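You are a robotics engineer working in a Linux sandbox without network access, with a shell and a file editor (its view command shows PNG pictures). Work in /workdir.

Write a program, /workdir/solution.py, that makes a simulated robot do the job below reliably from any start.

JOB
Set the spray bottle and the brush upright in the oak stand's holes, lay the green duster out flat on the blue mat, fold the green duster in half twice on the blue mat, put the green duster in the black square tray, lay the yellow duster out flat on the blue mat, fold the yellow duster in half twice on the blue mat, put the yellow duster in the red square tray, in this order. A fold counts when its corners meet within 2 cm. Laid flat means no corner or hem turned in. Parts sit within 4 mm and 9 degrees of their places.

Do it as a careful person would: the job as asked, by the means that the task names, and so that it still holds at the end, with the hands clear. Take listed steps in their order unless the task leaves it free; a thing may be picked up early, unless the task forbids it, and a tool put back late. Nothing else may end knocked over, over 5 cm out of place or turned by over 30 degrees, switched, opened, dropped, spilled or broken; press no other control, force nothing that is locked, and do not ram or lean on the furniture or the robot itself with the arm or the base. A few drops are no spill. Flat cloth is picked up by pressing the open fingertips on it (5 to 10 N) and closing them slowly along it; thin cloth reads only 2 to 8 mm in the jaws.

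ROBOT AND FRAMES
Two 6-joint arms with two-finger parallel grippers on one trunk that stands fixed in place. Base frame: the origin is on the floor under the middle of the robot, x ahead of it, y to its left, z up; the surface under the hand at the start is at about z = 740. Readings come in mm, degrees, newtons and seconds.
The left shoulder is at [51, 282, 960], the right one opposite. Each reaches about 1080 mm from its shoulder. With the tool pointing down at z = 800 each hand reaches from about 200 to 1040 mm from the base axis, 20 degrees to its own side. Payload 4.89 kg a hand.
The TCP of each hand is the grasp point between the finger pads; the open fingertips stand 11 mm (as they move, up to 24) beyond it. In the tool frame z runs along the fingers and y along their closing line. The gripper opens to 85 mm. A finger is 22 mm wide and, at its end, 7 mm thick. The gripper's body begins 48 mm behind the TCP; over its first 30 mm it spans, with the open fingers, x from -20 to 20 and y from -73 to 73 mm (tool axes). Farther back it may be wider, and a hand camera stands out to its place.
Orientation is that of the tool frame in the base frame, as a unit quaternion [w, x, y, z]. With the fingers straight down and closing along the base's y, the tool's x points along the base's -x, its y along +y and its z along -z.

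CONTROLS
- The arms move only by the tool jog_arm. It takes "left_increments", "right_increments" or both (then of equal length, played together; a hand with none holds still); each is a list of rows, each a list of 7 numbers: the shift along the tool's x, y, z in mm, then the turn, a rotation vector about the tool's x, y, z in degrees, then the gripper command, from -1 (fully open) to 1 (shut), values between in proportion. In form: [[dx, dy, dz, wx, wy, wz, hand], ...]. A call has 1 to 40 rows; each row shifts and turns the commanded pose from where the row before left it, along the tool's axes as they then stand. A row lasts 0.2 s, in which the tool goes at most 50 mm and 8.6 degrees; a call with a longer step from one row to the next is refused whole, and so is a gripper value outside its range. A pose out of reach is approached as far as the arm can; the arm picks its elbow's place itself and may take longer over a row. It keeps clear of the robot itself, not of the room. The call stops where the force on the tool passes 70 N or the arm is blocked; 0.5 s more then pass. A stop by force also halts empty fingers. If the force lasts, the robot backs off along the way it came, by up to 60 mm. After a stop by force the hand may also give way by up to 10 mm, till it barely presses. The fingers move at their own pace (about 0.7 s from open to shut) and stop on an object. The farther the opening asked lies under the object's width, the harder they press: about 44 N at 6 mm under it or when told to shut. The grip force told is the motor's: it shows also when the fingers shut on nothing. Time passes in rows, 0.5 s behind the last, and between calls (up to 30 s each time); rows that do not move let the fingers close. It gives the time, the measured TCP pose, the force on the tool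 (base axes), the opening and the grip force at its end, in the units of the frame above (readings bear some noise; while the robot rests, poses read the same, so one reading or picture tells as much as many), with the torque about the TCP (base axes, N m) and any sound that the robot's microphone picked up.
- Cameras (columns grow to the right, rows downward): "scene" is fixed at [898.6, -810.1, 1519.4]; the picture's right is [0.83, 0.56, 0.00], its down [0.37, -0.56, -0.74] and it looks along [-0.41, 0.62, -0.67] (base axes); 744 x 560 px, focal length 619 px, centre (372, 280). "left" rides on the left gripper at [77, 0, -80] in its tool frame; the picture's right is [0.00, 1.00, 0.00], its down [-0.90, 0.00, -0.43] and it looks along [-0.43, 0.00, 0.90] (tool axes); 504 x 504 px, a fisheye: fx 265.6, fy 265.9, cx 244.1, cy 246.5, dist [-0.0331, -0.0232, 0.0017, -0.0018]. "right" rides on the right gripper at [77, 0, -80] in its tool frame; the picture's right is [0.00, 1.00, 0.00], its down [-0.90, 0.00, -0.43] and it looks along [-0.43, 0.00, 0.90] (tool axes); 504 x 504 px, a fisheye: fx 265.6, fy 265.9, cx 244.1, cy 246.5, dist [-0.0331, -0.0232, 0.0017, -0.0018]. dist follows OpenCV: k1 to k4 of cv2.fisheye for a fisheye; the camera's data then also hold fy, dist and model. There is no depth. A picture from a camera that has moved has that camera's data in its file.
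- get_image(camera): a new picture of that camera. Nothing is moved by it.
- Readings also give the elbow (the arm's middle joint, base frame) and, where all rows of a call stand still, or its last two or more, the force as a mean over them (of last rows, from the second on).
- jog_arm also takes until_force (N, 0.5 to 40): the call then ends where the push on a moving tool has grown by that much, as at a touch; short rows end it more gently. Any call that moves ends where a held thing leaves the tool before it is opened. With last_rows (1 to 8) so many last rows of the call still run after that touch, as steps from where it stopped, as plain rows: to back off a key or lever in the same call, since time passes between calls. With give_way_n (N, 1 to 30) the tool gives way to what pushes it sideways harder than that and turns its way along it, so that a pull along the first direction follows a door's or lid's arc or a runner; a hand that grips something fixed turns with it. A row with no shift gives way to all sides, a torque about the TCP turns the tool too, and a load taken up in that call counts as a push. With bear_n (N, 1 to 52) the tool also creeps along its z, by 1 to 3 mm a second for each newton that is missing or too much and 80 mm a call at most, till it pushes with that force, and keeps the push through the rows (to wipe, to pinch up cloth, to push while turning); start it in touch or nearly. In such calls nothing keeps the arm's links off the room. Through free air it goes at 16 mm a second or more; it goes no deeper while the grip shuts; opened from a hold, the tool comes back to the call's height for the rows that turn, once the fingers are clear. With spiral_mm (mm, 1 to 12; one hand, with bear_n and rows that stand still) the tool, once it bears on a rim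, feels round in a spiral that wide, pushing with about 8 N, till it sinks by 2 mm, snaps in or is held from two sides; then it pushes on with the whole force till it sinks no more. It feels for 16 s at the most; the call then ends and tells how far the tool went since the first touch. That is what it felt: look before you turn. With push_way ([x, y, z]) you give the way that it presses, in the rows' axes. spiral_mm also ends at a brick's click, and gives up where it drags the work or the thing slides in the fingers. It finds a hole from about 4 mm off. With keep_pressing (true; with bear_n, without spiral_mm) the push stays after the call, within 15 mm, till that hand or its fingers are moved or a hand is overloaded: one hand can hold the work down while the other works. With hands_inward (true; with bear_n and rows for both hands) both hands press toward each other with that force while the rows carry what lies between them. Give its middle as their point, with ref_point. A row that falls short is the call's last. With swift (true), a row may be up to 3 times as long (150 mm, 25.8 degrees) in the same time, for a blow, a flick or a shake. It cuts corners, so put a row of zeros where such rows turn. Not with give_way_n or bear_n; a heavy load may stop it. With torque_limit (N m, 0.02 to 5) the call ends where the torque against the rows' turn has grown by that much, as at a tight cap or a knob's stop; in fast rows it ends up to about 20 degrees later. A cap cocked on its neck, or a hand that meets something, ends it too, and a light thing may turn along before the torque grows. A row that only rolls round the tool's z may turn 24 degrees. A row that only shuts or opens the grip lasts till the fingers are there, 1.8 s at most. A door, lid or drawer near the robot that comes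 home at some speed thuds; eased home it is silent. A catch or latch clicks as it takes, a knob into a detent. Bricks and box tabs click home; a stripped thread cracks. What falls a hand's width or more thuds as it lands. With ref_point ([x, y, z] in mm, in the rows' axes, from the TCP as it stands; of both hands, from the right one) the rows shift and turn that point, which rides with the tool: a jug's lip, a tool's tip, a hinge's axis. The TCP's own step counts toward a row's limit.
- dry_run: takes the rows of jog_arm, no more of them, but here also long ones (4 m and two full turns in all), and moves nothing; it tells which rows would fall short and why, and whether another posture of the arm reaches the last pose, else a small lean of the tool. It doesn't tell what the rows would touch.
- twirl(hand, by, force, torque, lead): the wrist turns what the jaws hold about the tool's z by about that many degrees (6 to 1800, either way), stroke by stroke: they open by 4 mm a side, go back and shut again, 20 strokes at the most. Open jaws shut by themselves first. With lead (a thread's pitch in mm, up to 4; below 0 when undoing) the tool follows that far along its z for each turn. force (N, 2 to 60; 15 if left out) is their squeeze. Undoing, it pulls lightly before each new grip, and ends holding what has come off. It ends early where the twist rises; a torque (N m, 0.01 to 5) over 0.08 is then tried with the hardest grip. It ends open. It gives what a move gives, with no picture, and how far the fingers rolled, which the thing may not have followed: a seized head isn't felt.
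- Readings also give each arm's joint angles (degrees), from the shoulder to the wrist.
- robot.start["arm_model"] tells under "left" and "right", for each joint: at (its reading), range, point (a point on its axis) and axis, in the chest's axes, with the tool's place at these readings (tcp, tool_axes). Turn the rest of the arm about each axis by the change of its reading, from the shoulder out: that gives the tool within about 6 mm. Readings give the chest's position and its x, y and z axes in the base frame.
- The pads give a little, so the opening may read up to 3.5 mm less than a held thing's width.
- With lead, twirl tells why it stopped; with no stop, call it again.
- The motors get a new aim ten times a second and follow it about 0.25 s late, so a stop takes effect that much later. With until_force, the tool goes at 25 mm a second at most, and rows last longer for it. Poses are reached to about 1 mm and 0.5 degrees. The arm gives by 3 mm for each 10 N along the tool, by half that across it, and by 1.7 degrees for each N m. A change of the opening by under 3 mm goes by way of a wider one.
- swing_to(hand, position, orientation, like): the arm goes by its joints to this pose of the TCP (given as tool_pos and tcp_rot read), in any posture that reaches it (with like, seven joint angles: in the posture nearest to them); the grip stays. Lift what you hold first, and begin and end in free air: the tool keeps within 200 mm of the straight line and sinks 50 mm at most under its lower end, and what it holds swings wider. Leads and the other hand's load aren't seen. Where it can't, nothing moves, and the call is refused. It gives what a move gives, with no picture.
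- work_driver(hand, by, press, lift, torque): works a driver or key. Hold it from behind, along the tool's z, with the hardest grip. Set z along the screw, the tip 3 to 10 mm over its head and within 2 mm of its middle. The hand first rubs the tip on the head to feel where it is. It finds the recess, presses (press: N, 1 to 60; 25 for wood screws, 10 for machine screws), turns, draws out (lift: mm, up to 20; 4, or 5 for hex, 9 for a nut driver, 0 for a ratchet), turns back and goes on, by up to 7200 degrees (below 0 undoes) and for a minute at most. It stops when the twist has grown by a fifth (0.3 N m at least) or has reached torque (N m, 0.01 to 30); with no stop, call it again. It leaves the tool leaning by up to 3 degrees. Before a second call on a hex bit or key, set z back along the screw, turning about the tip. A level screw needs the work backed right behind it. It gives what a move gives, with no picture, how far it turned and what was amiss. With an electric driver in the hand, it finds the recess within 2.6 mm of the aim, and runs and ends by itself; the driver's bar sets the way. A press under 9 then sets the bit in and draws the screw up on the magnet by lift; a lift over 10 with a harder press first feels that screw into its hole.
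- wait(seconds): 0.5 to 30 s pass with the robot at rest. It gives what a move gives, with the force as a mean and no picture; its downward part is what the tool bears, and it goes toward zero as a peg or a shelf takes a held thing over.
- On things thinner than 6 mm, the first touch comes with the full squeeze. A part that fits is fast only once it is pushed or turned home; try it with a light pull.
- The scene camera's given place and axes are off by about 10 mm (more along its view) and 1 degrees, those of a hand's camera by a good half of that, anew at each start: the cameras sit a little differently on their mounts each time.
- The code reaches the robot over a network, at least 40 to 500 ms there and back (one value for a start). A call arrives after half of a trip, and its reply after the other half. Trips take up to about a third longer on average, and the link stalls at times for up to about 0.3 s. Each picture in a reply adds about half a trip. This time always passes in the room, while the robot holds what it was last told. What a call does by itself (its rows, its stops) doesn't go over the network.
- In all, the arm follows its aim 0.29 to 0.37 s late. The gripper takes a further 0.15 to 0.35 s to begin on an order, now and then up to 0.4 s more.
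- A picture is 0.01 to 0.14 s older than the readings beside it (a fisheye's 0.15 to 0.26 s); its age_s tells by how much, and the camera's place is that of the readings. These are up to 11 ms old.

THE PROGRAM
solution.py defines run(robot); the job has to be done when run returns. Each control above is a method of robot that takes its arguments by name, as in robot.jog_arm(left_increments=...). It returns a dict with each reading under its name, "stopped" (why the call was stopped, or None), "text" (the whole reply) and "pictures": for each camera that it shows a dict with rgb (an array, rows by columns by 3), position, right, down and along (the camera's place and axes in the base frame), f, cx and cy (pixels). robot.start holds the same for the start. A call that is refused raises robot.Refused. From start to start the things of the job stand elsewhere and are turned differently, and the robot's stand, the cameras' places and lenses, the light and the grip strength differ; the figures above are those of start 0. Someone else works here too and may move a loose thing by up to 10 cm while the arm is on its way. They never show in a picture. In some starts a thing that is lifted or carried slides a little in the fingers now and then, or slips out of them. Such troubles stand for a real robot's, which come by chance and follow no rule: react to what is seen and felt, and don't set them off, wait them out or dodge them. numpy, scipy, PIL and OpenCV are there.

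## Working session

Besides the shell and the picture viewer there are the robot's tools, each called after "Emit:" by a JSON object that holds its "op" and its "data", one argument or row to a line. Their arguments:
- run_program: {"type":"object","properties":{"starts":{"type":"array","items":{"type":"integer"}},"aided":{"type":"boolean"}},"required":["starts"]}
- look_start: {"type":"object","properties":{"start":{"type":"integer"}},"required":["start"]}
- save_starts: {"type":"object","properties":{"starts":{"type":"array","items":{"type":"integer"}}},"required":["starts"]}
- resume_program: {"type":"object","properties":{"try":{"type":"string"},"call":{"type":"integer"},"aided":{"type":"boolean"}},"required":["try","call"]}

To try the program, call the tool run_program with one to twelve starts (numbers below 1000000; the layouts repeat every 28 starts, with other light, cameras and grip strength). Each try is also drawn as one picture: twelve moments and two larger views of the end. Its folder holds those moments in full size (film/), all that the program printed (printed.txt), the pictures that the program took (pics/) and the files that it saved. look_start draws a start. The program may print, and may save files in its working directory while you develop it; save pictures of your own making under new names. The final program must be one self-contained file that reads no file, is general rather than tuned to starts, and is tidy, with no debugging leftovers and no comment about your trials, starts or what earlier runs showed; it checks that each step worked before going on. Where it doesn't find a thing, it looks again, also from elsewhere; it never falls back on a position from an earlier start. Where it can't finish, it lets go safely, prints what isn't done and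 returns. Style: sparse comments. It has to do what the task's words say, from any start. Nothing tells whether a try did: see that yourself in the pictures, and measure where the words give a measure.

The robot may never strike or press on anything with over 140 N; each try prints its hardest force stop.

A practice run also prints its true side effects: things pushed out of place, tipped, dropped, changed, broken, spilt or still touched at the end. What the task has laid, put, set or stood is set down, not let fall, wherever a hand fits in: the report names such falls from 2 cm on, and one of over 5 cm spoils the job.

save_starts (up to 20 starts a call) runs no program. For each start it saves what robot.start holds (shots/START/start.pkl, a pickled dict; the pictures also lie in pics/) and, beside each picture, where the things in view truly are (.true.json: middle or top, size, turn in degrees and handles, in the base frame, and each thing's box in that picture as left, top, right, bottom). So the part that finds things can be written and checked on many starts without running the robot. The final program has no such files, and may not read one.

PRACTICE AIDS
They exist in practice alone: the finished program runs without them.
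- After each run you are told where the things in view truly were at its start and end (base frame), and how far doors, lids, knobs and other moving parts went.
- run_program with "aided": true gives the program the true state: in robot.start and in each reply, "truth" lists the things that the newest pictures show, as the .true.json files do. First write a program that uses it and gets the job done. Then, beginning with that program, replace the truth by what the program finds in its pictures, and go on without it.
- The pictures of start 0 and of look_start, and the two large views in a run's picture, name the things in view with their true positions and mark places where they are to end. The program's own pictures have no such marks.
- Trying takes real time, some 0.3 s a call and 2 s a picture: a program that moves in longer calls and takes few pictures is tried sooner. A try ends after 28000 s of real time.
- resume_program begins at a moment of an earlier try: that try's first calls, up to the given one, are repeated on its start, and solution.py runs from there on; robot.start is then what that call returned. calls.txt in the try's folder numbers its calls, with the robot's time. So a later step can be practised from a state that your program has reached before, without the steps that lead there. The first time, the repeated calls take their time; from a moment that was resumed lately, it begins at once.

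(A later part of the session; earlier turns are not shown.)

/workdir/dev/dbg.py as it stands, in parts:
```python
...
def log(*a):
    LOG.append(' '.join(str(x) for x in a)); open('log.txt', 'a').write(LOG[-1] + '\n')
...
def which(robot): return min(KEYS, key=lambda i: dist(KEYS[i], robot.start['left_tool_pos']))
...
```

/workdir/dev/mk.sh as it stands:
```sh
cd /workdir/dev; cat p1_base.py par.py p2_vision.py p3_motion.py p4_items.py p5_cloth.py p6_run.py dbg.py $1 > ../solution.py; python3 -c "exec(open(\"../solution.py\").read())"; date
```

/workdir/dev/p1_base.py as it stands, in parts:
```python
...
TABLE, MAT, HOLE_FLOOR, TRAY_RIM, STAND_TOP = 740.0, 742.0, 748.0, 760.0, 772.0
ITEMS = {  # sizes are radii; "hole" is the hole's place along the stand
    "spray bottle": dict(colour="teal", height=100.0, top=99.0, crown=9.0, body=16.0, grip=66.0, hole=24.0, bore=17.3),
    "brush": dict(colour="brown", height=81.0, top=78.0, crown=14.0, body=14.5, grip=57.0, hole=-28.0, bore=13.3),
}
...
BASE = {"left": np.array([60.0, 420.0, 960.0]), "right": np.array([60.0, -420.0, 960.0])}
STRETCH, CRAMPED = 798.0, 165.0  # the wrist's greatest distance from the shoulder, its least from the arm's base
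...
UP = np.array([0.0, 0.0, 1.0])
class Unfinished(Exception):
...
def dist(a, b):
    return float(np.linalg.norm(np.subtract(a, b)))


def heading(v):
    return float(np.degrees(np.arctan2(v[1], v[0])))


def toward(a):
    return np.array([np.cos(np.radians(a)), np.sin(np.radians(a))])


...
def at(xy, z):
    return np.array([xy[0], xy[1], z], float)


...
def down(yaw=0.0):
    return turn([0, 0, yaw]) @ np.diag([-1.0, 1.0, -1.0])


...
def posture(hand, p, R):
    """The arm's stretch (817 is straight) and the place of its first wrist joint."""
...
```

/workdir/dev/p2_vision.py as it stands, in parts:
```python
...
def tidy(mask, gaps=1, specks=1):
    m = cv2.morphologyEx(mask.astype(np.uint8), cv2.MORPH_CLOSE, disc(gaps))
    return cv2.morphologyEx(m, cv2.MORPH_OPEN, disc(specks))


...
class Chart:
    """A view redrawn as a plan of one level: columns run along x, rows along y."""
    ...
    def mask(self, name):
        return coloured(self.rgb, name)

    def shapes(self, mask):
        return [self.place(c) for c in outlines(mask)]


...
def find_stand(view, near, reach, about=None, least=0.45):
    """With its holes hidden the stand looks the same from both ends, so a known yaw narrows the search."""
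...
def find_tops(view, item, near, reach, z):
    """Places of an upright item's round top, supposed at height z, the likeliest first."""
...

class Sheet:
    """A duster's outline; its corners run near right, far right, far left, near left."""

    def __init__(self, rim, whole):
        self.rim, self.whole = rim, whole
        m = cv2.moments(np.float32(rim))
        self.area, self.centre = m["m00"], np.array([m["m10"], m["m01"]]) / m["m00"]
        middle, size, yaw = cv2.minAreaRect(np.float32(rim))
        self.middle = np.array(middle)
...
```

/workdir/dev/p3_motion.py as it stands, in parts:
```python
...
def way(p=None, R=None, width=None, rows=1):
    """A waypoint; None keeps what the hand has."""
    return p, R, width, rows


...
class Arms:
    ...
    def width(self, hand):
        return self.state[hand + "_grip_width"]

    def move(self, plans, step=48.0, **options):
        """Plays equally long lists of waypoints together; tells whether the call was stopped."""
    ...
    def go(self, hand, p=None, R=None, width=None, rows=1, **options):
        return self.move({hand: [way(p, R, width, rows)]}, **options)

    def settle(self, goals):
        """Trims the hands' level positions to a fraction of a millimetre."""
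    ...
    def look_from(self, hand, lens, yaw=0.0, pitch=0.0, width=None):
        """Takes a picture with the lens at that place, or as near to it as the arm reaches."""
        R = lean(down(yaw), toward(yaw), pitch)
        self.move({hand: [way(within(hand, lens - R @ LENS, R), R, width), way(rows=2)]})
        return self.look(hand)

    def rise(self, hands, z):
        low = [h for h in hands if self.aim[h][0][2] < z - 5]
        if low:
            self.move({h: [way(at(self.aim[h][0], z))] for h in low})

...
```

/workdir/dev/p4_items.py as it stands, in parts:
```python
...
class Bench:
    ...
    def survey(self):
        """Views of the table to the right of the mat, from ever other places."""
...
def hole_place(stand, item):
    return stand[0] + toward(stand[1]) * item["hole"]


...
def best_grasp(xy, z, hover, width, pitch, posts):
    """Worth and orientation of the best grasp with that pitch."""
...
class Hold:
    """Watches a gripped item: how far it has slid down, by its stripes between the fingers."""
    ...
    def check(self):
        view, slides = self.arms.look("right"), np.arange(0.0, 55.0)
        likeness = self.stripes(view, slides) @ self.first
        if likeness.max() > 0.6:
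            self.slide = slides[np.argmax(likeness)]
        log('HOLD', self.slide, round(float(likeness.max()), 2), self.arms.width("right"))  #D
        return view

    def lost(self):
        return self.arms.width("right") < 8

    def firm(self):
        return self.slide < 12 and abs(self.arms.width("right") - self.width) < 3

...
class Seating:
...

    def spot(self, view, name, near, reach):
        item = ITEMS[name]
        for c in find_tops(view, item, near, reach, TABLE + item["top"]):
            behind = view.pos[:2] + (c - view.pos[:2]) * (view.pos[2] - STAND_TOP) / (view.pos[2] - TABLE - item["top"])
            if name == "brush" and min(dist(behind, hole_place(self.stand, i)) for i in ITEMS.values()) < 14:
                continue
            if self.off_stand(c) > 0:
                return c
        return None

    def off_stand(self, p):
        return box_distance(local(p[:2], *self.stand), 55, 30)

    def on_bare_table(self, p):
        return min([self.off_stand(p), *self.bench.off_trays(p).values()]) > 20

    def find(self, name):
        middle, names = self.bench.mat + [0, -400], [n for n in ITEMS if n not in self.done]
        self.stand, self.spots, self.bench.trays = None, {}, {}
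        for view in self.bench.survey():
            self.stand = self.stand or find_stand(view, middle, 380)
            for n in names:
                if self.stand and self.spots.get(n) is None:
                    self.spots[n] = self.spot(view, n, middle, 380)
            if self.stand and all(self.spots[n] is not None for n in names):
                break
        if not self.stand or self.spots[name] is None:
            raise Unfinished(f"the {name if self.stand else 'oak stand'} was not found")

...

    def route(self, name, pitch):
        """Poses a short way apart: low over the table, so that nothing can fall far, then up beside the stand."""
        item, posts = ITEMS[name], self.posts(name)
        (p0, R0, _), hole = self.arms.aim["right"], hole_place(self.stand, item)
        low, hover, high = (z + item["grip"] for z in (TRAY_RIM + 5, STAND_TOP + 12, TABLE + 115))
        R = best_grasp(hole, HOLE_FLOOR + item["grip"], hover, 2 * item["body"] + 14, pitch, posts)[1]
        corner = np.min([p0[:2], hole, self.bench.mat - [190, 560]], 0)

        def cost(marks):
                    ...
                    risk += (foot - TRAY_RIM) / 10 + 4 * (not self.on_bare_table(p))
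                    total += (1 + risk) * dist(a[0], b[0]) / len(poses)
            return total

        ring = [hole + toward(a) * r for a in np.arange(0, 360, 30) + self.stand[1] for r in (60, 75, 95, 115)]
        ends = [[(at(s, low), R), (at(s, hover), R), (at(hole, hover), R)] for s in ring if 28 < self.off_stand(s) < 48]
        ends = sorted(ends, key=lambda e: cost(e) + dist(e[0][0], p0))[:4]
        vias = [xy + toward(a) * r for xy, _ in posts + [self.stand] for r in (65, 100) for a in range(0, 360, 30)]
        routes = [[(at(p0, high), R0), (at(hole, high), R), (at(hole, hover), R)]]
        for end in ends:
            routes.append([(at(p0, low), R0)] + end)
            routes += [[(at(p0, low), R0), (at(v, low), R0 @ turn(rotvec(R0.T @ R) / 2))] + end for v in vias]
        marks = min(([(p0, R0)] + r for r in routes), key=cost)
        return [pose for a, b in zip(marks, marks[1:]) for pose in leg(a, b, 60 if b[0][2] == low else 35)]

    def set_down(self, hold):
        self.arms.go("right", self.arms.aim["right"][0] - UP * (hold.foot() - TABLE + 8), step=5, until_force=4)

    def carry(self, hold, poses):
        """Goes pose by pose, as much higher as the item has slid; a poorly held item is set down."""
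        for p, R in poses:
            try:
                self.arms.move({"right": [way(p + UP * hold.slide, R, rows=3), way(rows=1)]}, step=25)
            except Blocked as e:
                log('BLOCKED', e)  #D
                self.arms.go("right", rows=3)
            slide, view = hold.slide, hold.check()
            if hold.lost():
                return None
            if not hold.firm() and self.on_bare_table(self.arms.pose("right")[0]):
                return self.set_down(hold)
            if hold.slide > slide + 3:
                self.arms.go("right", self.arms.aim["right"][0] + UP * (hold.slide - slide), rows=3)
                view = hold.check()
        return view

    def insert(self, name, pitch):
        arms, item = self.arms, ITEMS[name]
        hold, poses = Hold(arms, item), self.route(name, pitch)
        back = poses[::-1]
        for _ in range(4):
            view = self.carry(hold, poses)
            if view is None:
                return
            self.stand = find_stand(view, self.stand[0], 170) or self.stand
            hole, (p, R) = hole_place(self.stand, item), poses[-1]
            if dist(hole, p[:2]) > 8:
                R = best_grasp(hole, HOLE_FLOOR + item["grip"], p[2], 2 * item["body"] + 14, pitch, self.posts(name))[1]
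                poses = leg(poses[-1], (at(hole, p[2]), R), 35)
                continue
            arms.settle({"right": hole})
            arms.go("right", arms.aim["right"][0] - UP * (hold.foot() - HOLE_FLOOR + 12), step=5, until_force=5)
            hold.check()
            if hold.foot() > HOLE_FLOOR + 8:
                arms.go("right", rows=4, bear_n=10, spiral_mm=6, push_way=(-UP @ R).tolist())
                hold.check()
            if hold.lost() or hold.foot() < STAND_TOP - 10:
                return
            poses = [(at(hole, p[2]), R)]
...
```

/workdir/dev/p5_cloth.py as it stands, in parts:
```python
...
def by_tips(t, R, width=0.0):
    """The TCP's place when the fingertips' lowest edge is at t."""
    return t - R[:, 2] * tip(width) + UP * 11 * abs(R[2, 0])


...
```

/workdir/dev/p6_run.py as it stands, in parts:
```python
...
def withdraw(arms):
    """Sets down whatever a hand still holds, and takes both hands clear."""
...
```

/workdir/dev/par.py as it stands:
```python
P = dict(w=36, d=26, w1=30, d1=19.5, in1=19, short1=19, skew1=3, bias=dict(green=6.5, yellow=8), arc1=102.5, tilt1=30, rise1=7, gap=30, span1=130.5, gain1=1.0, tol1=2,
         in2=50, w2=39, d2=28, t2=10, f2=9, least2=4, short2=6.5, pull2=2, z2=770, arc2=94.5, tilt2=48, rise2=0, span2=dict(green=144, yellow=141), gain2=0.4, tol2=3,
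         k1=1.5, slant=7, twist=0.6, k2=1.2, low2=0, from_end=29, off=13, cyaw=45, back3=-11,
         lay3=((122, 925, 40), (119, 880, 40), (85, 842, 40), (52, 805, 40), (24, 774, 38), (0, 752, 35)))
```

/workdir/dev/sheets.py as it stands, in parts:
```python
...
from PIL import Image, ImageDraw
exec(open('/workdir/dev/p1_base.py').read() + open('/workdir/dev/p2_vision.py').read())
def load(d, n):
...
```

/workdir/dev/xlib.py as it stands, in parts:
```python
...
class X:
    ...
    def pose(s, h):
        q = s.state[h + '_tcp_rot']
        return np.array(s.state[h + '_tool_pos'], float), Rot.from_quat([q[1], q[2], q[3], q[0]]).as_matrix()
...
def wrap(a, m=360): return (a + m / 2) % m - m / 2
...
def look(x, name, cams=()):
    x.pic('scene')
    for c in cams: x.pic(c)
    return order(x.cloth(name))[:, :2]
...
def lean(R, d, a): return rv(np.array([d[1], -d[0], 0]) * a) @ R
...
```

```bash
cd /workdir/runs; for d in 050_start64 050_start69 050_start70; do grep -B8 -A3 -- '-inf' $d/log.txt | grep -v PIC | cut -c1-230 | sed 's/<fin[a-z:0-9]*//'; echo; done; grep -l -- '-inf' 04*/log.txt; grep -B7 -A14 'BLOCKED' 050_start72/log.txt | grep -v PIC | cut -c1-130; ls 050_start70/pics 049_start55/pics; find . -name '*.png' -path '*pics*' | wc -l
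```

```text
#273 t=478.8 settle:510<scoop:953<fold_first:1184  | l [770.5, 141.1, 778.9] F[1.6, 0.8, -0.2] w30.0 | r [772.2, -76.7, 782.8] F[-0.2, 0.6, 0.8] w29.6  
#274 t=479.9 settle:510<scoop:953<fold_first:1184  | l [771.9, 140.6, 778.8] F[0.4, 1.1, 0.5] w30.0 | r [771.1, -77.4, 782.4] F[0.2, 1.1, 0.5] w29.6  
#275 t=482.2 scoop:954<fold_first:1184 {'bear_n': 7} | l [772.5, 140.3, 768.4] F[-0.7, 0.1, 6.5] w29.9 | r [771.3, -77.4, 768.7] F[-1.3, -1.2, 8.1] w30.2  
#276 t=484.7 scoop:955<fold_first:1184 {'bear_n': 7} | l [759.9, 140.9, 769.2] F[1.5, 0.2, 6.9] w4.1 | r [759.6, -77.3, 769.3] F[1.5, -0.2, 7.4] w3.8  
PINCH [4.1, 3.8]
#277 t=488.8 carry_over:1150<fold_first:1191  | l [561.5, 138.9, 782.7] F[0.5, -1.5, 0.1] w4.1 | r [551.2, -78.0, 780.8] F[0.8, 0.1, 0.7] w3.3  
CREASE e0.0t0 [-3  0] [ 5.4 -inf]
#280 t=492.9 carry_over:1160<fold_first:1191  | l [757.1, 139.1, 773.3] F[0.1, 1.0, 0.5] w4.1 | r [758.8, -77.2, 777.6] F[0.1, -0.4, 1.7] w3.3  
#281 t=496.4 release:971<carry_over:1161<fold_first:1191  | l [769.6, 139.1, 872.2] F[-0.1, 0.2, -0.1] w85.3 | r [770.4, -78.1, 877.1] F[-0.2, -0.1, 0.6] w84.7  
#282 t=497.3 rise:528<park:532<see:915  | r [770.5, -78.3, 889.2] F[-0.3, -0.2, -1.0] w84.7  

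#171 t=268.8 scoop:952<fold_first:1184  | l [890.0, 104.8, 782.2] F[-0.6, 0.4, 0.0] w29.9 | r [890.3, -114.8, 782.3] F[1.1, -0.4, 0.2] w29.8  
#172 t=270.0 settle:510<scoop:953<fold_first:1184  | l [888.0, 105.5, 781.6] F[0.6, 0.6, 0.3] w29.9 | r [889.4, -115.3, 782.2] F[0.2, -0.1, 0.3] w29.8  
#173 t=272.4 scoop:954<fold_first:1184 {'bear_n': 7} | l [888.2, 105.5, 768.7] F[0.1, 0.6, 6.3] w30.6 | r [889.9, -115.0, 768.7] F[-0.8, -1.5, 6.1] w30.1  
#174 t=275.0 scoop:955<fold_first:1184 {'bear_n': 7} | l [876.0, 106.2, 769.4] F[0.9, -0.1, 6.9] w3.8 | r [877.5, -114.9, 769.0] F[1.4, 0.0, 7.0] w3.4  
PINCH [3.8, 3.4]
#175 t=279.2 carry_over:1150<fold_first:1191  | l [685.3, 100.5, 781.7] F[-0.4, -0.1, 0.5] w3.4 | r [672.0, -118.5, 781.0] F[-0.3, -0.5, 2.0] w3.0  
CREASE e0.0t0 [-7  0] [ 0.5 -inf]
#178 t=283.6 carry_over:1160<fold_first:1191  | l [875.4, 106.3, 777.3] F[-0.2, -0.1, 4.4] w3.4 | r [877.5, -114.8, 774.3] F[1.2, -0.3, -0.5] w3.0  
#179 t=287.2 release:971<carry_over:1161<fold_first:1191  | l [886.4, 107.0, 874.9] F[0.3, 0.1, 0.5] w85.4 | r [888.7, -115.5, 872.4] F[-0.1, -0.2, 0.3] w85.5  
#180 t=288.1 rise:528<park:532<see:915  | r [888.4, -113.8, 887.9] F[1.3, -0.1, 0.0] w85.5  

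#247 t=524.4 settle:510<scoop:953<fold_first:1184  | l [720.6, 164.1, 779.7] F[0.0, 0.3, -0.7] w29.8 | r [711.5, -52.0, 780.7] F[0.3, -0.5, -0.4] w30.1  
#248 t=525.8 settle:510<scoop:953<fold_first:1184  | l [720.1, 165.3, 779.8] F[0.2, -0.5, 0.3] w29.8  
#249 t=528.3 scoop:954<fold_first:1184 {'bear_n': 7} | l [720.2, 165.1, 768.1] F[0.6, 0.1, 7.7] w30.7 | r [711.3, -52.3, 768.5] F[-0.9, -0.5, 7.7] w30.1  
#250 t=531.1 scoop:955<fold_first:1184 {'bear_n': 7} | l [707.1, 165.3, 769.3] F[0.8, 0.6, 6.0] w3.4 | r [698.7, -51.2, 769.1] F[1.6, -0.4, 7.8] w4.0  
PINCH [3.4, 4.0]
#251 t=535.5 carry_over:1150<fold_first:1191  | l [510.8, 169.4, 783.5] F[-0.1, -0.7, 0.5] w3.4 | r [494.3, -46.7, 782.2] F[0.1, 0.6, 0.0] w4.0  
CREASE e0.0t0 [-2  0] [ 4.5 -inf]
#254 t=540.5 carry_over:1160<fold_first:1191  | l [705.8, 165.9, 773.7] F[-0.1, -0.5, 1.1] w3.4 | r [698.1, -52.4, 776.5] F[-0.6, -0.2, -0.9] w4.0  
#255 t=544.3 release:971<carry_over:1161<fold_first:1191  | l [718.6, 166.4, 871.9] F[0.0, -0.4, 1.1] w85.0 | r [709.2, -52.9, 874.9] F[-0.4, 0.7, 0.8] w85.1  
#256 t=545.5 rise:528<park:532<see:915  | r [709.0, -52.9, 887.6] F[0.2, 0.4, 0.5] w85.1  

043_start45/log.txt
044_start28/log.txt
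#31 t=58.9 carry:770<insert:789<seat:829  | r [596.5, -435.3, 830.9] F[1.1, 0.2, -0.3] w31.9  
HOLD 0.0 0.99 31.9
#33 t=60.7 carry:770<insert:789<seat:829  | r [638.9, -420.7, 830.9] F[-1.2, -0.3, -1.0] w31.9  
HOLD 0.0 1.0 31.9
#35 t=63.2 carry:770<insert:789<seat:829  | r [681.8, -407.4, 831.1] F[0.3, 0.5, 0.1] w0.0 stopped in row 4 (right hand): the held
BLOCKED stopped in row 4 (right hand): the held thing left the tool; the commanded pose is now the measured one
#36 t=64.5 carry:773<insert:789<seat:829  | r [681.9, -407.5, 831.2] F[-0.2, 0.2, 0.5] w0.0  
HOLD 8.0 0.66 0.0
#38 t=67.3 seat:830  | r [681.9, -407.5, 831.2] F[0.6, 0.8, 0.0] w46.2  
#39 t=68.5 rise:528<seat:831  | r [680.3, -407.0, 889.5] F[0.0, 0.3, -0.3] w46.2  
#40 t=70.1 seat:832  | r [680.4, -407.0, 889.6] F[0.4, 0.1, 0.7] w84.9  
#41 t=71.8 look_from:522<seated:816<seat:833  | r [787.9, -474.7, 908.7] F[0.0, 0.4, -0.1] w84.9  
#43 t=74.3 look_from:522<seated:816<seat:833  | r [868.2, -376.8, 911.4] F[-0.5, 0.6, -0.7] w84.9  
#45 t=77.2 look_from:522<survey:578<find:685<seat:826  | r [631.2, -385.5, 1051.1] F[0.5, -0.2, 0.6] w84.9  
#47 t=80.9 look_from:522<pick:712<seat:827  | r [713.5, -406.4, 904.2] F[0.7, -0.7, -0.6] w84.9  
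0ls: cannot access '050_start70/pics': No such file or directory
ls: cannot access '049_start55/pics': No such file or directory
```

```bash
cd /workdir/runs; for d in 050_start62 049_start65 047_start73; do echo $d; awk '/NOTE sheet/{exit} {print}' $d/log.txt | grep -E 'HOLD|set_down|spiral|seated.*PIC|PIC.*seated' | awk '/HOLD/{printf "%s/%s/%s ",$2,$3,$4; next} {print ""; print substr($0,1,140)}'; done; grep -E 'NOTE sheet y' 050_start75/log.txt 050_start64/log.txt | sed -e 's/c \[\[.*\]\] //' | cut -c1-150
```

```text
050_start62
0.0/1.0/31.3 0.0/1.0/31.3 1.0/0.99/31.3 0.0/0.99/31.3 0.0/1.0/31.3 1.0/0.99/31.3 1.0/0.98/31.3 0.0/0.99/31.3 1.0/0.99/31.3 0.0/0.99/31.3 1.0/0.98/31.3 1.0/0.99/31.3 0.0/0.98/31.3 
#61 PIC right look_from:523<seated:816<seat:833
22.0/0.93/27.0 
#77 t=112.5 set_down:764<carry:778<insert:789<seat:829 {'until_force': 4} | r [563.1, -473.7, 821.7] F[0.1, -0.1, 1.3] w27.0 stopped in row 

#82 PIC right look_from:523<seated:816<seat:833

#84 PIC right look_from:523<seated:816<seat:833
0.0/0.99/26.1 22.0/0.93/27.4 
#100 t=148.0 set_down:764<carry:778<insert:789<seat:829 {'until_force': 4} | r [605.6, -470.5, 821.6] F[0.7, 0.4, -0.9] w27.4 stopped in row

#105 PIC right look_from:523<seated:816<seat:833

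#107 PIC right look_from:523<seated:816<seat:833
0.0/1.0/26.3 0.0/1.0/26.3 0.0/0.99/26.3 0.0/1.0/26.3 1.0/0.99/26.3 0.0/0.99/26.3 0.0/0.84/26.3 
#140 PIC right look_from:523<seated:816<seat:833
049_start65
0.0/0.99/31.6 0.0/0.99/31.6 42.0/0.77/19.5 
#36 t=77.5 set_down:764<carry:778<insert:789<seat:829 {'until_force': 4} | r [650.1, -424.7, 835.7] F[0.5, 0.3, 1.2] w18.7  

#41 PIC right look_from:523<seated:816<seat:833

#43 PIC right look_from:523<seated:816<seat:833
0.0/1.0/31.6 0.0/1.0/31.6 0.0/1.0/31.6 0.0/0.99/31.6 0.0/0.96/31.6 0.0/1.0/31.6 0.0/1.0/31.6 0.0/1.0/31.6 0.0/0.93/31.6 0.0/0.98/31.6 
#85 PIC right look_from:523<seated:816<seat:833
0.0/0.99/26.6 0.0/1.0/26.6 0.0/0.99/26.6 0.0/0.99/26.6 0.0/0.99/26.6 0.0/0.83/26.6 
#116 PIC right look_from:523<seated:816<seat:833
047_start73
14.0/0.98/31.3 
#29 t=62.5 set_down:764<carry:778<insert:789<seat:829 {'until_force': 4} | r [528.2, -473.7, 819.8] F[0.3, 0.2, 0.6] w31.3 stopped in row 4 

#34 PIC right look_from:523<seated:816<seat:833

#36 PIC right look_from:523<seated:816<seat:833
32.0/0.91/19.2 
#51 t=103.0 set_down:764<carry:778<insert:789<seat:829 {'until_force': 4} | r [529.4, -475.7, 835.7] F[0.9, -0.2, 2.2] w18.9 stopped in row 

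#56 PIC right look_from:523<seated:816<seat:833

#58 PIC right look_from:523<seated:816<seat:833
0.0/0.98/31.6 0.0/0.98/31.6 0.0/1.0/31.6 0.0/0.96/31.6 0.0/0.99/31.6 0.0/0.99/31.6 0.0/1.0/31.6 0.0/0.99/31.6 0.0/0.99/31.6 
#91 PIC right look_from:523<seated:816<seat:833
0.0/0.99/26.5 0.0/0.95/26.5 0.0/0.95/26.5 0.0/0.97/26.5 0.0/0.93/26.5 0.0/0.91/26.5 
#114 t=220.2 insert:802<seat:829 {'bear_n': 10, 'spiral_mm': 6, 'push_way': [0.0, 0.0, 1.0]} | r [719.5, -409.8, 803.4] F[-0.7, 3.9, 5.2] w2
0.0/0.58/26.1 
#120 PIC right look_from:523<seated:816<seat:833
050_start75/log.txt:NOTE sheet yellow sides [144.4 252.9 176.7 266.6] size [178.5 297.9] area 45927 dent 7.3 blunt 44 shear -10 None
050_start75/log.txt:NOTE sheet yellow sides [149.5 253.4 176.6 261.7] size [178.8 298.1] area 45970 dent 4.1 blunt 42 shear -10 None
050_start75/log.txt:NOTE sheet yellow sides [200.6 257.5 226.6 259.1] size [238.9 264. ] area 54837 dent 10.6 blunt 23 shear 8 None
050_start75/log.txt:NOTE sheet yellow sides [257.5 256.1 258.  261.6] size [261.6 270.1] area 65868 dent 6.2 blunt 15 shear 4 None
050_start75/log.txt:NOTE sheet yellow sides [251.8 253.1 255.7 258. ] size [264.6 268.8] area 65094 dent 9.4 blunt 18 shear -7 None
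050_start75/log.txt:NOTE sheet yellow sides [259.1 259.  258.  261. ] size [264.3 271.3] area 66603 dent 8.6 blunt 16 shear 3 None
050_start75/log.txt:NOTE sheet yellow sides [251.4 251.8 254.9 259.1] size [264.4 266.5] area 65065 dent 10.0 blunt 18 shear -7 None
050_start75/log.txt:NOTE sheet yellow sides [257.5 259.5 257.5 260.5] size [263. 271.] area 66466 dent 8.7 blunt 16 shear 3 None
050_start64/log.txt:NOTE sheet yellow sides [145.3 252.6 175.9 267.1] size [178.5 297.4] area 45780 dent 8.7 blunt 42 shear -9 None
050_start64/log.txt:NOTE sheet yellow sides [250.7 247.8 252.8 248.1] size [259.8 255.7] area 63309 dent 5.3 blunt 19 shear -2 None
050_start64/log.txt:NOTE sheet yellow sides [248.7 247.8 253.2 256.4] size [263.6 264.6] area 64565 dent 7.1 blunt 19 shear -8 None
050_start64/log.txt:NOTE sheet yellow sides [256.1 255.4 255.2 257.4] size [260.7 267.8] area 65213 dent 6.3 blunt 16 shear 5 None
050_start64/log.txt:NOTE sheet yellow sides [255.6 256.  253.6 258. ] size [262.7 269.5] area 65692 dent 7.4 blunt 18 shear -6 None
050_start64/log.txt:NOTE sheet yellow sides [256.  254.  252.6 257.5] size [261.1 271.9] area 65639 dent 6.8 blunt 19 shear -7 None
```

```bash
cd /workdir/dev; cp p4_items.py p4_items_old.py; python3 - <<'E'
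s=open('p4_items.py').read()
def rep(a,b):
    global s
    assert s.count(a)==1,(s.count(a),a)
    s=s.replace(a,b)
i=s.index("    def spot(self, view, name, near, reach):"); j=s.index("    def off_stand")
s=s[:i]+'''    def spot(self, view, name, near, reach):
        """Where an upright item's foot is, on the table or on top of the stand."""
        item = ITEMS[name]
        for c in find_tops(view, item, near, reach, TABLE + item["top"]):
            behind = view.pos[:2] + (c - view.pos[:2]) * (view.pos[2] - STAND_TOP) / (view.pos[2] - TABLE - item["top"])
            is_hole = name == "brush" and min(dist(behind, hole_place(self.stand, i)) for i in ITEMS.values()) < 14
            if self.off_stand(c) > 0 and not is_hole:
                return at(c, TABLE)
        tops = find_tops(view, item, near, reach, STAND_TOP + item["top"])
        return next((at(c, STAND_TOP) for c in tops if self.off_stand(c) < 3), None)

'''+s[j:]
i=s.index("    def find(self, name):"); j=s.index("    def route(self")
s=s[:i]+'''    def see_stand(self, shift, yaw):
        view = self.arms.look_from("right", at(self.stand[0] + shift, 990))
        self.stand = find_stand(view, self.stand[0], 170, yaw) or self.stand
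        log('STAND', self.stand, find_stand.score)  #D
        return view

    def find(self):
        middle, names = self.bench.mat + [0, -400], [n for n in ITEMS if n not in self.done]
        yaw = self.stand[1] if self.stand else None
        self.stand, self.spots, self.bench.trays = None, {}, {}
        for view in self.bench.survey():
            self.stand = self.stand or find_stand(view, middle, 380, yaw)
            for n in names:
                if self.stand and self.spots.get(n) is None:
                    self.spots[n] = self.spot(view, n, middle, 380)
            if self.stand and all(self.spots[n] is not None for n in names):
                break
        if not self.stand:
            raise Unfinished("the oak stand was not found")
        self.see_stand([-25, 0], yaw)

    def posts(self, name):
        spots = {**self.spots, **{n: hole_place(self.stand, ITEMS[n]) for n in self.done}}
        return [(p[:2], HOLE_FLOOR + ITEMS[n]["height"]) for n, p in spots.items() if n != name and p is not None]

    def plan(self, name):
        item, posts, foot, best = ITEMS[name], self.posts(name), self.spots[name], (-1e9,)
        hole, z = hole_place(self.stand, item), HOLE_FLOOR + item["grip"]
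        for pitch in (0, 6, 12, 18, 24):
            pick = best_grasp(foot[:2], foot[2] + item["grip"], foot[2] + item["height"] + 36, 2 * item["body"] + 22, pitch, posts)
            put = best_grasp(hole, z, z + 40, 2 * item["body"] + 14, pitch, posts)
            best = max(best, (min(pick[0], put[0]) - pitch / 3, pick[1], pitch), key=lambda b: b[0])
        return best[1:]

    def grip(self, item):
        self.arms.move({"right": [way(width=2 * item["body"] - 2, rows=4), way(width=0), way(rows=1)]})
        return self.arms.width("right") > item["body"]

    def let_go(self, item):
        self.arms.move({"right": [way(width=2 * item["body"] + 14, rows=3), way(rows=2)]})
        self.arms.rise(["right"], 905)
        self.arms.go("right", width=85)

    def pick(self, name):
        """Grasps the item; gives the pitch of the grasp."""
        arms, item = self.arms, ITEMS[name]
        view = arms.look_from("right", at(self.spots[name][:2] - [20, 0], 985))
        for close in (False, True, True, True):
            seen = self.spot(view, name, self.spots[name], 130)
            log('SPOT', seen)  #D
            if seen is None:
                return None
            moved, self.spots[name] = dist(seen, self.spots[name]), seen
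            if close and moved < 4:
                break
            (R, pitch), hover = self.plan(name), seen + UP * (item["height"] + 36)
            arms.move({"right": [way(at(seen, max(hover[2], 880)), R, 2 * item["body"] + 22), way(hover), way(rows=2)]})
            view = arms.look("right")
        else:
            return None
        goal = at(hover, seen[2] + item["grip"])
        if arms.go("right", goal, step=15, until_force=5):
            return None
        arms.settle({"right": (goal + seen) / 2})
        return pitch if self.grip(item) else None

'''+s[j:]
rep("""        routes = [[(at(p0, high), R0), (at(hole, high), R), (at(hole, hover), R)]]
""","""        routes = [[(at(p0, z), R0), (at(hole, z), R), (at(hole, hover), R)] for z in (high, hover + 4)]
""")
i=s.index("    def carry(self, hold, poses):")
s=s[:i]+'''    def carry(self, hold, poses):
        """Goes pose by pose, as much higher as the item has slid; tells whether it is still held.

        The item is set down if it is poorly held or the poses do not lead to its hole."""
        for p, R in poses:
            try:
                self.arms.move({"right": [way(p + UP * hold.slide, R, rows=3), way(rows=1)]}, step=25)
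            except Blocked as e:
                log('BLOCKED', e)  #D
                self.arms.go("right", rows=3)
            slide, view = hold.slide, hold.check()
            if hold.lost():
                return False
            seen = find_stand(view, self.stand[0], 170, self.stand[1], 0.6)
            if seen and dist(seen[0], self.stand[0]) > 12:
                log('STAND MOVED', seen)  #D
                self.stand = seen
            astray = dist(hole_place(self.stand, hold.item), poses[-1][0][:2]) > 5
            if (astray or not hold.firm()) and self.on_bare_table(self.arms.pose("right")[0]):
                self.set_down(hold)
                return False
            if hold.slide > slide + 3:
                self.arms.go("right", self.arms.aim["right"][0] + UP * (hold.slide - slide), rows=3)
                hold.check()
        return True

    def insert(self, name, pitch):
        arms, item = self.arms, ITEMS[name]
        hold, poses = Hold(arms, item), self.route(name, pitch)
        if trouble(self, hold, poses): return  #D
        p, R = poses[-1]
        for ahead in (poses, poses[-1:], poses[-1:]):
            if not self.carry(hold, ahead):
                return
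            if dist(hole_place(self.stand, item), p[:2]) > 5:
                break
            arms.settle({"right": hole_place(self.stand, item)})
            arms.go("right", arms.aim["right"][0] - UP * (hold.foot() - HOLE_FLOOR + 12), step=5, until_force=5)
            hold.check()
            if hold.foot() > HOLE_FLOOR + 8 and not hold.lost():
                arms.go("right", rows=4, bear_n=10, spiral_mm=6, push_way=(-UP @ R).tolist())
                hold.check()
            if hold.lost() or hold.foot() < STAND_TOP - 10:
                return
        if self.carry(hold, poses[::-1]):
            self.set_down(hold)

    def seated(self, name):
        """Looks from beside the stand whether the top is where a seated item's would be."""
        item = ITEMS[name]
        side = toward(180 + wrap(self.stand[1] - 90, 180))
        for shift in (side * 70, -side * 55):
            view = self.see_stand(toward(self.stand[1]) * item["hole"] + shift, self.stand[1])
            hole = hole_place(self.stand, item)
            if any(dist(c, hole) < 5.5 for c in find_tops(view, item, hole, 50, HOLE_FLOOR + item["top"])):
                return True
        return False

    def toppled(self, item):
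        """The middle of a lying item and the heading of its foot, where two close views agree on them."""
        for view in self.bench.survey():
            for middle, _ in find_lying(view, item, self.bench.mat + [0, -400], 380):
                a, b = (find_lying(self.arms.look_from("right", at(middle + shift, 990)), item, middle, 130)[:1]
                        for shift in ([-70, 0], [0, 0]))
                log('LYING', middle, a, b)  #D
                if a and b and dist(a[0][0], b[0][0]) < 14 and abs(wrap(a[0][1] - b[0][1])) < 15:
                    return b[0]
        return None

    def stand_up(self, name, middle, yaw):
        """Takes a toppled item to the empty mat, grips it there at a slant and turns it upright."""
        arms, item = self.arms, ITEMS[name]
        opening, place = 2 * item["body"] + 18, self.bench.mat - [90, 90]
        sign = 1 if abs(wrap(yaw)) < 90 else -1
        facing = heading(place - BASE["right"][:2]) - 90
        slant = 35 if sign > 0 else -50

        def held(z, angle, width=None):
            R = lean(down(facing), toward(facing), angle)
            return way(by_tips(at(place, z), R, 30), R, width)

        def over(z):
            options = (lean(down(wrap(yaw, 180)), toward(wrap(yaw, 180)), a) for a in (0, 10, 20, 30))
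            R = min(options, key=lambda R: max(posture("right", at(middle, 800), R)[0], STRETCH))
            return way(by_tips(at(middle, z), R, 30), R, opening)

        arms.move({"right": [over(880), way(rows=2)]})
        if arms.move({"right": [over(TABLE + 3)]}, step=15, until_force=5):
            arms.go("right", arms.aim["right"][0] + UP * 4)
        if not self.grip(item):
            return
        arms.rise(["right"], 905)
        arms.move({"right": [held(880, 0), held(MAT + 45, 0), way(rows=2)]}, step=30)
        arms.move({"right": [held(MAT, 0)]}, step=5, until_force=4)
        arms.go("right", width=2 * item["body"] + 8, rows=4)
        arms.move({"right": [held(MAT + 8, 0), held(MAT + 8, slant), held(MAT + 3, slant), way(rows=2)]})
        if self.grip(item):
            arms.move({"right": [held(MAT + 30, slant), held(MAT + 70, slant - 90 * sign), way(rows=3)]}, step=10)
            arms.go("right", arms.aim["right"][0] - UP * 55, step=5, until_force=4)

    def seat(self, name):
        item = ITEMS[name]
        for _ in range(8):
            self.find()
            try:
                pitch = None if self.spots[name] is None else self.pick(name)
                if pitch is not None:
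                    self.insert(name, pitch)
                self.let_go(item)
                if self.seated(name):
                    self.done.append(name)
                    self.bench.stand = self.stand
                    return
                lying = pitch is None and self.toppled(item)
                if P.get('shots') and pitch is None: raise Unfinished('shots')  #D
                if lying:
                    self.stand_up(name, *lying)
                    self.let_go(item)
            except Blocked as e:
                log('BLOCKED', e)  #D
                withdraw(self.arms)
        raise Unfinished(f"the {name} is not in its hole")

'''
open('p4_items.py','w').write(s)
E
grep -n "def by_tips" p5_cloth.py
cat >> dbg.py <<'E'

DROPS = {}
def trouble(seating, hold, poses):
    """practice: let the item go on purpose at a given distance from its hole, or tipped over the table"""
    name = [n for n in ITEMS if ITEMS[n] is hold.item][0]
    if not DROPS.get(name): return False
    kind, val = DROPS[name].pop(0); arms = seating.arms
    if kind == 'off':
        p, R = poses[-1]; k = max(i for i, q in enumerate(poses) if dist(q[0][:2], p[:2]) > val or i == 0)
        seating.carry(hold, poses[:k + 1] + [poses[-1]])
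        side = toward(seating.stand[1] + 90); side = side * np.sign(side @ (poses[k][0] - p)[:2] + 1e-6)
        arms.move({'right': [way(p + at(side * val, 0), R, rows=3), way(rows=2)]})
    else:
        p, R = poses[0]; arms.move({'right': [way(p, R, rows=3), way(p - UP * 12, lean(R, toward(val), 24), rows=3), way(rows=2)]})
    try: arms.move({'right': [way(width=85), way(rows=3)]})
    except Blocked as e: log('x', e)
    arms.rise(['right'], 905); log('DROPPED', name, kind, val)
    return True
E
cat >> p2_vision.py <<'E'
E
python3 - <<'E'
s=open('/workdir/dev/p2_vision.py').read()
s=s.replace('''class Sheet:''','''def find_lying(view, item, near, reach):
    chart = Chart(view, near, reach, TABLE + item["body"])
    return [(rim.mean(0), 0) for rim in chart.shapes(tidy(chart.mask(item["colour"]), 1, 0.55 * item["crown"]))][:3]


class Sheet:''')
open('/workdir/dev/p2_vision.py','w').write(s)
E
cat > m_t.py <<'E'

def setup(robot):
    k = which(robot); P.update(items=1, shots=1)
    plan = {0: ('spray bottle', 'off', 36), 1: ('brush', 'off', 34), 2: ('spray bottle', 'tip', 30), 3: ('brush', 'tip', 200), 4: ('spray bottle', 'off', 18), 5: ('brush', 'off', 16),
            6: ('spray bottle', 'off', 40), 7: ('brush', 'off', 37), 8: ('spray bottle', 'off', 5), 13: ('brush', 'off', 4)}[k]
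    DROPS[plan[0]] = [plan[1:]]
E
sh mk.sh m_t.py
```

```text
13:def by_tips(t, R, width=0.0):
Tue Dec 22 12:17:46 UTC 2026
```

Emit:
{"op": "run_program", "data": {
  "starts": [0,1,2,3,4,5,6,7,8,69]
}}

```text
start 0: the program ran to its end; ended at 109 s after 81 calls; force stops 0; side effects: none; picture: runs/051_start0/film.png
truly, at the start (base frame, mm): oak stand middle [600.0, -470.0, 756.0], turned 178.0 degrees; spray bottle middle [474.0, -480.0, 790.0], turned -56.0 degrees; dusting brush middle [416.0, -438.0, 780.0], turned -108.0 degrees; green duster middle [512.0, 360.0, 751.0]; blue mat top [635.0, 45.0, 742.0], turned -90.0 degrees; duster tray black top [513.0, -275.0, 744.0], turned -26.0 degrees; yellow duster middle [791.0, 385.0, 753.0]; duster tray red top [757.0, -238.0, 744.0], turned -95.0 degrees; square tray middle [513.0, -275.0, 750.0], turned -26.0 degrees; spacer frame middle [620.0, -905.0, 754.0], turned -90.0 degrees
truly, at the end (base frame, mm): oak stand middle [600.0, -470.0, 756.0], turned 178.0 degrees; spray bottle middle [628.0, -370.0, 756.0], turned -2.0 degrees; dusting brush middle [416.0, -438.0, 780.0], turned -108.0 degrees; green duster middle [512.0, 360.0, 751.0]; blue mat top [635.0, 45.0, 742.0], turned -90.0 degrees; duster tray black top [513.0, -275.0, 744.0], turned -26.0 degrees; yellow duster middle [791.0, 385.0, 753.0]; duster tray red top [757.0, -238.0, 744.0], turned -95.0 degrees; square tray middle [513.0, -275.0, 750.0], turned -26.0 degrees
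Stopped: shots. Not done: set the spray bottle in the stand; set the brush in the stand; lay out and fold the green duster and put it in the black tray; lay out and fold the yellow duster and put it in the red tray.

start 1: the program ran to its end; ended at 162 s after 108 calls; force stops 0; side effects: none; picture: runs/051_start1/film.png
truly, at the start (base frame, mm): oak stand middle [843.0, -395.0, 756.0], turned -157.0 degrees; spray bottle middle [712.0, -357.0, 790.0], turned 68.0 degrees; dusting brush middle [867.0, -310.0, 780.0], turned -89.0 degrees; green duster middle [713.0, 480.0, 751.0]; blue mat top [835.0, 95.0, 742.0], turned -90.0 degrees; duster tray black top [724.0, -200.0, 744.0], turned -100.0 degrees; yellow duster middle [1002.0, 448.0, 753.0]; duster tray red top [944.0, -188.0, 744.0], turned -87.0 degrees; square tray middle [724.0, -200.0, 750.0], turned -100.0 degrees; square tray middle [944.0, -188.0, 750.0], turned -87.0 degrees
truly, at the end (base frame, mm): oak stand middle [843.0, -395.0, 756.0], turned -156.0 degrees; spray bottle middle [864.0, -384.0, 798.0], turned 105.0 degrees; dusting brush middle [742.0, -368.0, 753.0], turned 83.0 degrees; green duster middle [713.0, 480.0, 751.0]; blue mat top [835.0, 95.0, 742.0], turned -90.0 degrees; duster tray black top [724.0, -199.0, 744.0], turned -99.0 degrees; yellow duster middle [1002.0, 448.0, 753.0]; duster tray red top [944.0, -188.0, 744.0], turned -87.0 degrees
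Stopped: shots. Not done: set the brush in the stand; lay out and fold the green duster and put it in the black tray; lay out and fold the yellow duster and put it in the red tray.

start 2: the program ran to its end; ended at 153 s after 114 calls; force stops 0; side effects: none; picture: runs/051_start2/film.png
truly, at the start (base frame, mm): oak stand middle [738.0, -509.0, 756.0], turned -30.0 degrees; spray bottle middle [567.0, -556.0, 790.0], turned 78.0 degrees; dusting brush middle [579.0, -487.0, 780.0], turned 69.0 degrees; green duster middle [570.0, 314.0, 751.0]; blue mat top [685.0, -5.0, 742.0], turned -90.0 degrees; duster tray black top [553.0, -294.0, 744.0], turned -85.0 degrees; yellow duster middle [833.0, 340.0, 753.0]; duster tray red top [792.0, -311.0, 744.0], turned -116.0 degrees
truly, at the end (base frame, mm): oak stand middle [738.0, -509.0, 756.0], turned -30.0 degrees; spray bottle middle [718.0, -496.0, 798.0], turned 131.0 degrees; dusting brush middle [762.0, -523.0, 788.0], turned 58.0 degrees; green duster middle [570.0, 314.0, 751.0]; blue mat top [685.0, -5.0, 742.0], turned -90.0 degrees; duster tray black top [553.0, -294.0, 744.0], turned -85.0 degrees; yellow duster middle [833.0, 340.0, 753.0]; duster tray red top [792.0, -311.0, 744.0], turned -116.0 degrees; square tray middle [553.0, -294.0, 750.0], turned -85.0 degrees

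start 3: the program ran to its end; ended at 146 s after 97 calls; force stops 0; side effects: none; picture: runs/051_start3/film.png
truly, at the start (base frame, mm): oak stand middle [765.0, -453.0, 756.0], turned 174.0 degrees; spray bottle middle [628.0, -413.0, 790.0], turned 136.0 degrees; dusting brush middle [762.0, -379.0, 780.0], turned -47.0 degrees; green duster middle [672.0, 395.0, 751.0]; blue mat top [785.0, 45.0, 742.0], turned -90.0 degrees; duster tray black top [679.0, -232.0, 744.0], turned -89.0 degrees; yellow duster middle [955.0, 356.0, 753.0]; duster tray red top [915.0, -266.0, 744.0], turned -104.0 degrees; square tray middle [679.0, -232.0, 750.0], turned -89.0 degrees; square tray middle [915.0, -266.0, 750.0], turned -104.0 degrees
truly, at the end (base frame, mm): oak stand middle [765.0, -453.0, 756.0], turned 174.0 degrees; spray bottle middle [788.0, -455.0, 798.0], turned 112.0 degrees; dusting brush middle [784.0, -385.0, 753.0], turned -75.0 degrees; green duster middle [672.0, 395.0, 751.0]; blue mat top [785.0, 45.0, 742.0], turned -90.0 degrees; duster tray black top [679.0, -232.0, 744.0], turned -89.0 degrees; yellow duster middle [955.0, 356.0, 753.0]; duster tray red top [915.0, -266.0, 744.0], turned -104.0 degrees
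Stopped: shots. Not done: set the brush in the stand; lay out and fold the green duster and put it in the black tray; lay out and fold the yellow duster and put it in the red tray.

start 4: the program ran to its end; ended at 142 s after 102 calls; force stops 0; side effects: none; picture: runs/051_start4/film.png
truly, at the start (base frame, mm): oak stand middle [584.0, -511.0, 756.0], turned 58.0 degrees; spray bottle middle [810.0, -506.0, 790.0], turned -33.0 degrees; dusting brush middle [495.0, -424.0, 780.0], turned -86.0 degrees; green duster middle [571.0, 325.0, 751.0]; blue mat top [685.0, -5.0, 742.0], turned -90.0 degrees; duster tray black top [591.0, -280.0, 744.0], turned -91.0 degrees; yellow duster middle [864.0, 349.0, 753.0]; duster tray red top [817.0, -304.0, 744.0], turned -105.0 degrees
truly, at the end (base frame, mm): oak stand middle [584.0, -511.0, 756.0], turned 58.0 degrees; spray bottle middle [586.0, -542.0, 822.0], turned -39.0 degrees; dusting brush middle [495.0, -424.0, 780.0], turned -86.0 degrees; green duster middle [571.0, 325.0, 751.0]; blue mat top [685.0, -5.0, 742.0], turned -90.0 degrees; duster tray black top [591.0, -280.0, 744.0], turned -91.0 degrees; yellow duster middle [864.0, 349.0, 753.0]; duster tray red top [817.0, -304.0, 744.0], turned -105.0 degrees; square tray middle [591.0, -280.0, 750.0], turned -91.0 degrees
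Stopped: shots. Not done: set the spray bottle in the stand; set the brush in the stand; lay out and fold the green duster and put it in the black tray; lay out and fold the yellow duster and put it in the red tray.

start 5: the program ran to its end; ended at 158 s after 112 calls; force stops 0; side effects: none; picture: runs/051_start5/film.png
truly, at the start (base frame, mm): oak stand middle [559.0, -497.0, 756.0], turned 85.0 degrees; spray bottle middle [799.0, -458.0, 790.0], turned 27.0 degrees; dusting brush middle [659.0, -470.0, 780.0], turned -172.0 degrees; green duster middle [558.0, 307.0, 751.0]; blue mat top [685.0, -5.0, 742.0], turned -90.0 degrees; duster tray black top [565.0, -316.0, 744.0], turned -98.0 degrees; yellow duster middle [822.0, 361.0, 753.0]; duster tray red top [780.0, -290.0, 744.0], turned -92.0 degrees; square tray middle [565.0, -316.0, 750.0], turned -98.0 degrees; square tray middle [780.0, -290.0, 750.0], turned -92.0 degrees
truly, at the end (base frame, mm): oak stand middle [560.0, -497.0, 756.0], turned 85.0 degrees; spray bottle middle [558.0, -521.0, 798.0], turned 19.0 degrees; dusting brush middle [561.0, -470.0, 788.0], turned -37.0 degrees; green duster middle [558.0, 307.0, 751.0]; blue mat top [685.0, -5.0, 742.0], turned -90.0 degrees; duster tray black top [565.0, -316.0, 744.0], turned -98.0 degrees; yellow duster middle [822.0, 361.0, 753.0]; duster tray red top [780.0, -290.0, 744.0], turned -92.0 degrees; square tray middle [565.0, -316.0, 750.0], turned -98.0 degrees

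start 6: the program ran to its end; ended at 121 s after 86 calls; force stops 0; side effects: none; picture: runs/051_start6/film.png
truly, at the start (base frame, mm): oak stand middle [776.0, -469.0, 756.0], turned 163.0 degrees; spray bottle middle [504.0, -462.0, 790.0], turned 164.0 degrees; dusting brush middle [564.0, -474.0, 780.0], turned -70.0 degrees; green duster middle [582.0, 394.0, 751.0]; blue mat top [685.0, 45.0, 742.0], turned -90.0 degrees; duster tray black top [573.0, -279.0, 744.0], turned -89.0 degrees; yellow duster middle [832.0, 382.0, 753.0]; duster tray red top [779.0, -281.0, 744.0], turned -81.0 degrees; square tray middle [573.0, -279.0, 750.0], turned -89.0 degrees; square tray middle [779.0, -281.0, 750.0], turned -81.0 degrees
truly, at the end (base frame, mm): oak stand middle [776.0, -469.0, 756.0], turned 163.0 degrees; spray bottle middle [830.0, -388.0, 764.0], turned 164.0 degrees; dusting brush middle [564.0, -474.0, 780.0], turned -70.0 degrees; green duster middle [582.0, 394.0, 751.0]; blue mat top [685.0, 45.0, 742.0], turned -90.0 degrees; duster tray black top [573.0, -279.0, 744.0], turned -89.0 degrees; yellow duster middle [832.0, 382.0, 753.0]; duster tray red top [779.0, -281.0, 744.0], turned -81.0 degrees; square tray middle [573.0, -279.0, 750.0], turned -89.0 degrees
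Stopped: shots. Not done: set the spray bottle in the stand; set the brush in the stand; lay out and fold the green duster and put it in the black tray; lay out and fold the yellow duster and put it in the red tray.

start 7: the program ran to its end; ended at 162 s after 112 calls; force stops 0; side effects: none; picture: runs/051_start7/film.png
truly, at the start (base frame, mm): oak stand middle [687.0, -396.0, 756.0], turned 169.0 degrees; spray bottle middle [885.0, -476.0, 790.0], turned 158.0 degrees; dusting brush middle [790.0, -460.0, 780.0], turned -69.0 degrees; green duster middle [675.0, 397.0, 751.0]; blue mat top [785.0, 45.0, 742.0], turned -90.0 degrees; duster tray black top [692.0, -232.0, 744.0], turned -88.0 degrees; yellow duster middle [906.0, 411.0, 753.0]; duster tray red top [913.0, -264.0, 744.0], turned -79.0 degrees; square tray middle [692.0, -232.0, 750.0], turned -88.0 degrees; square tray middle [913.0, -264.0, 750.0], turned -79.0 degrees
truly, at the end (base frame, mm): oak stand middle [687.0, -396.0, 756.0], turned 169.0 degrees; spray bottle middle [711.0, -401.0, 798.0], turned 164.0 degrees; dusting brush middle [685.0, -456.0, 753.0], turned -113.0 degrees; green duster middle [675.0, 397.0, 751.0]; blue mat top [785.0, 45.0, 742.0], turned -90.0 degrees; duster tray black top [692.0, -232.0, 744.0], turned -88.0 degrees; yellow duster middle [906.0, 411.0, 753.0]; duster tray red top [913.0, -264.0, 744.0], turned -79.0 degrees
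Stopped: shots. Not done: set the brush in the stand; lay out and fold the green duster and put it in the black tray; lay out and fold the yellow duster and put it in the red tray.

start 8: the program ran to its end; ended at 145 s after 95 calls; force stops 0; side effects: none; picture: runs/051_start8/film.png
truly, at the start (base frame, mm): oak stand middle [759.0, -470.0, 756.0], turned -37.0 degrees; spray bottle middle [498.0, -432.0, 790.0], turned -48.0 degrees; dusting brush middle [575.0, -466.0, 780.0], turned -79.0 degrees; green duster middle [562.0, 382.0, 751.0]; blue mat top [685.0, 45.0, 742.0], turned -90.0 degrees; duster tray black top [561.0, -276.0, 744.0], turned -94.0 degrees; yellow duster middle [854.0, 414.0, 753.0]; duster tray red top [778.0, -283.0, 744.0], turned -74.0 degrees; square tray middle [561.0, -276.0, 750.0], turned -94.0 degrees; square tray middle [778.0, -283.0, 750.0], turned -74.0 degrees
truly, at the end (base frame, mm): oak stand middle [760.0, -470.0, 756.0], turned -37.0 degrees; spray bottle middle [741.0, -456.0, 798.0], turned -52.0 degrees; dusting brush middle [783.0, -487.0, 788.0], turned -99.0 degrees; green duster middle [562.0, 382.0, 751.0]; blue mat top [685.0, 45.0, 742.0], turned -90.0 degrees; duster tray black top [561.0, -276.0, 744.0], turned -94.0 degrees; yellow duster middle [854.0, 414.0, 753.0]; duster tray red top [778.0, -283.0, 744.0], turned -74.0 degrees; square tray middle [561.0, -276.0, 750.0], turned -94.0 degrees

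start 69: the program crashed; ended at 0 s after 0 calls; force stops 0; side effects: none; picture: runs/051_start69/film.png
truly, at the start (base frame, mm): oak stand middle [979.0, -520.0, 756.0], turned 66.0 degrees; spray bottle middle [811.0, -515.0, 790.0], turned 94.0 degrees; dusting brush middle [734.0, -461.0, 780.0], turned -69.0 degrees; green duster middle [716.0, 314.0, 751.0]; blue mat top [835.0, -5.0, 742.0], turned -90.0 degrees; duster tray black top [726.0, -300.0, 744.0], turned -95.0 degrees; yellow duster middle [982.0, 350.0, 753.0]; duster tray red top [955.0, -321.0, 744.0], turned -77.0 degrees; square tray middle [726.0, -300.0, 750.0], turned -95.0 degrees; square tray middle [955.0, -321.0, 750.0], turned -77.0 degrees
truly, at the end (base frame, mm): oak stand middle [979.0, -520.0, 756.0], turned 66.0 degrees; spray bottle middle [811.0, -515.0, 790.0], turned 94.0 degrees; dusting brush middle [734.0, -461.0, 780.0], turned -69.0 degrees; green duster middle [716.0, 314.0, 751.0]; blue mat top [835.0, -5.0, 742.0], turned -90.0 degrees; duster tray black top [726.0, -300.0, 744.0], turned -95.0 degrees; yellow duster middle [982.0, 350.0, 753.0]; duster tray red top [955.0, -321.0, 744.0], turned -77.0 degrees; square tray middle [726.0, -300.0, 750.0], turned -95.0 degrees; square tray middle [955.0, -321.0, 750.0], turned -77.0 degrees
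Traceback (most recent call last):
  File "solution.py", line 1410, in run
    robot = Spy(robot); setup(robot)  #D
                        ~~~~~^^^^^^^
  File "solution.py", line 1530, in setup
    plan = {0: ('spray bottle', 'off', 36), 1: ('brush', 'off', 34), 2: ('spray bottle', 'tip', 30), 3: ('brush', 'tip', 200), 4: ('spray bottle', 'off', 18), 5: ('brush', 'off', 16),
           ~~~~~~~~~~~~~~~~~~~~~~~~~~~~~~~~~~~~~~~~~~~~~~~~~~~~~~~~~~~~~~~~~~~~~~~~~~~~~~~~~~~~~~~~~~~~~~~~~~~~~~~~~~~~~~~~~~~~~~~~~~~~~~~~~~~~~~~~~~~~~~~~~~~~~~~~~~~~~~~~~~~~~~~~~~~~
KeyError: 23
```

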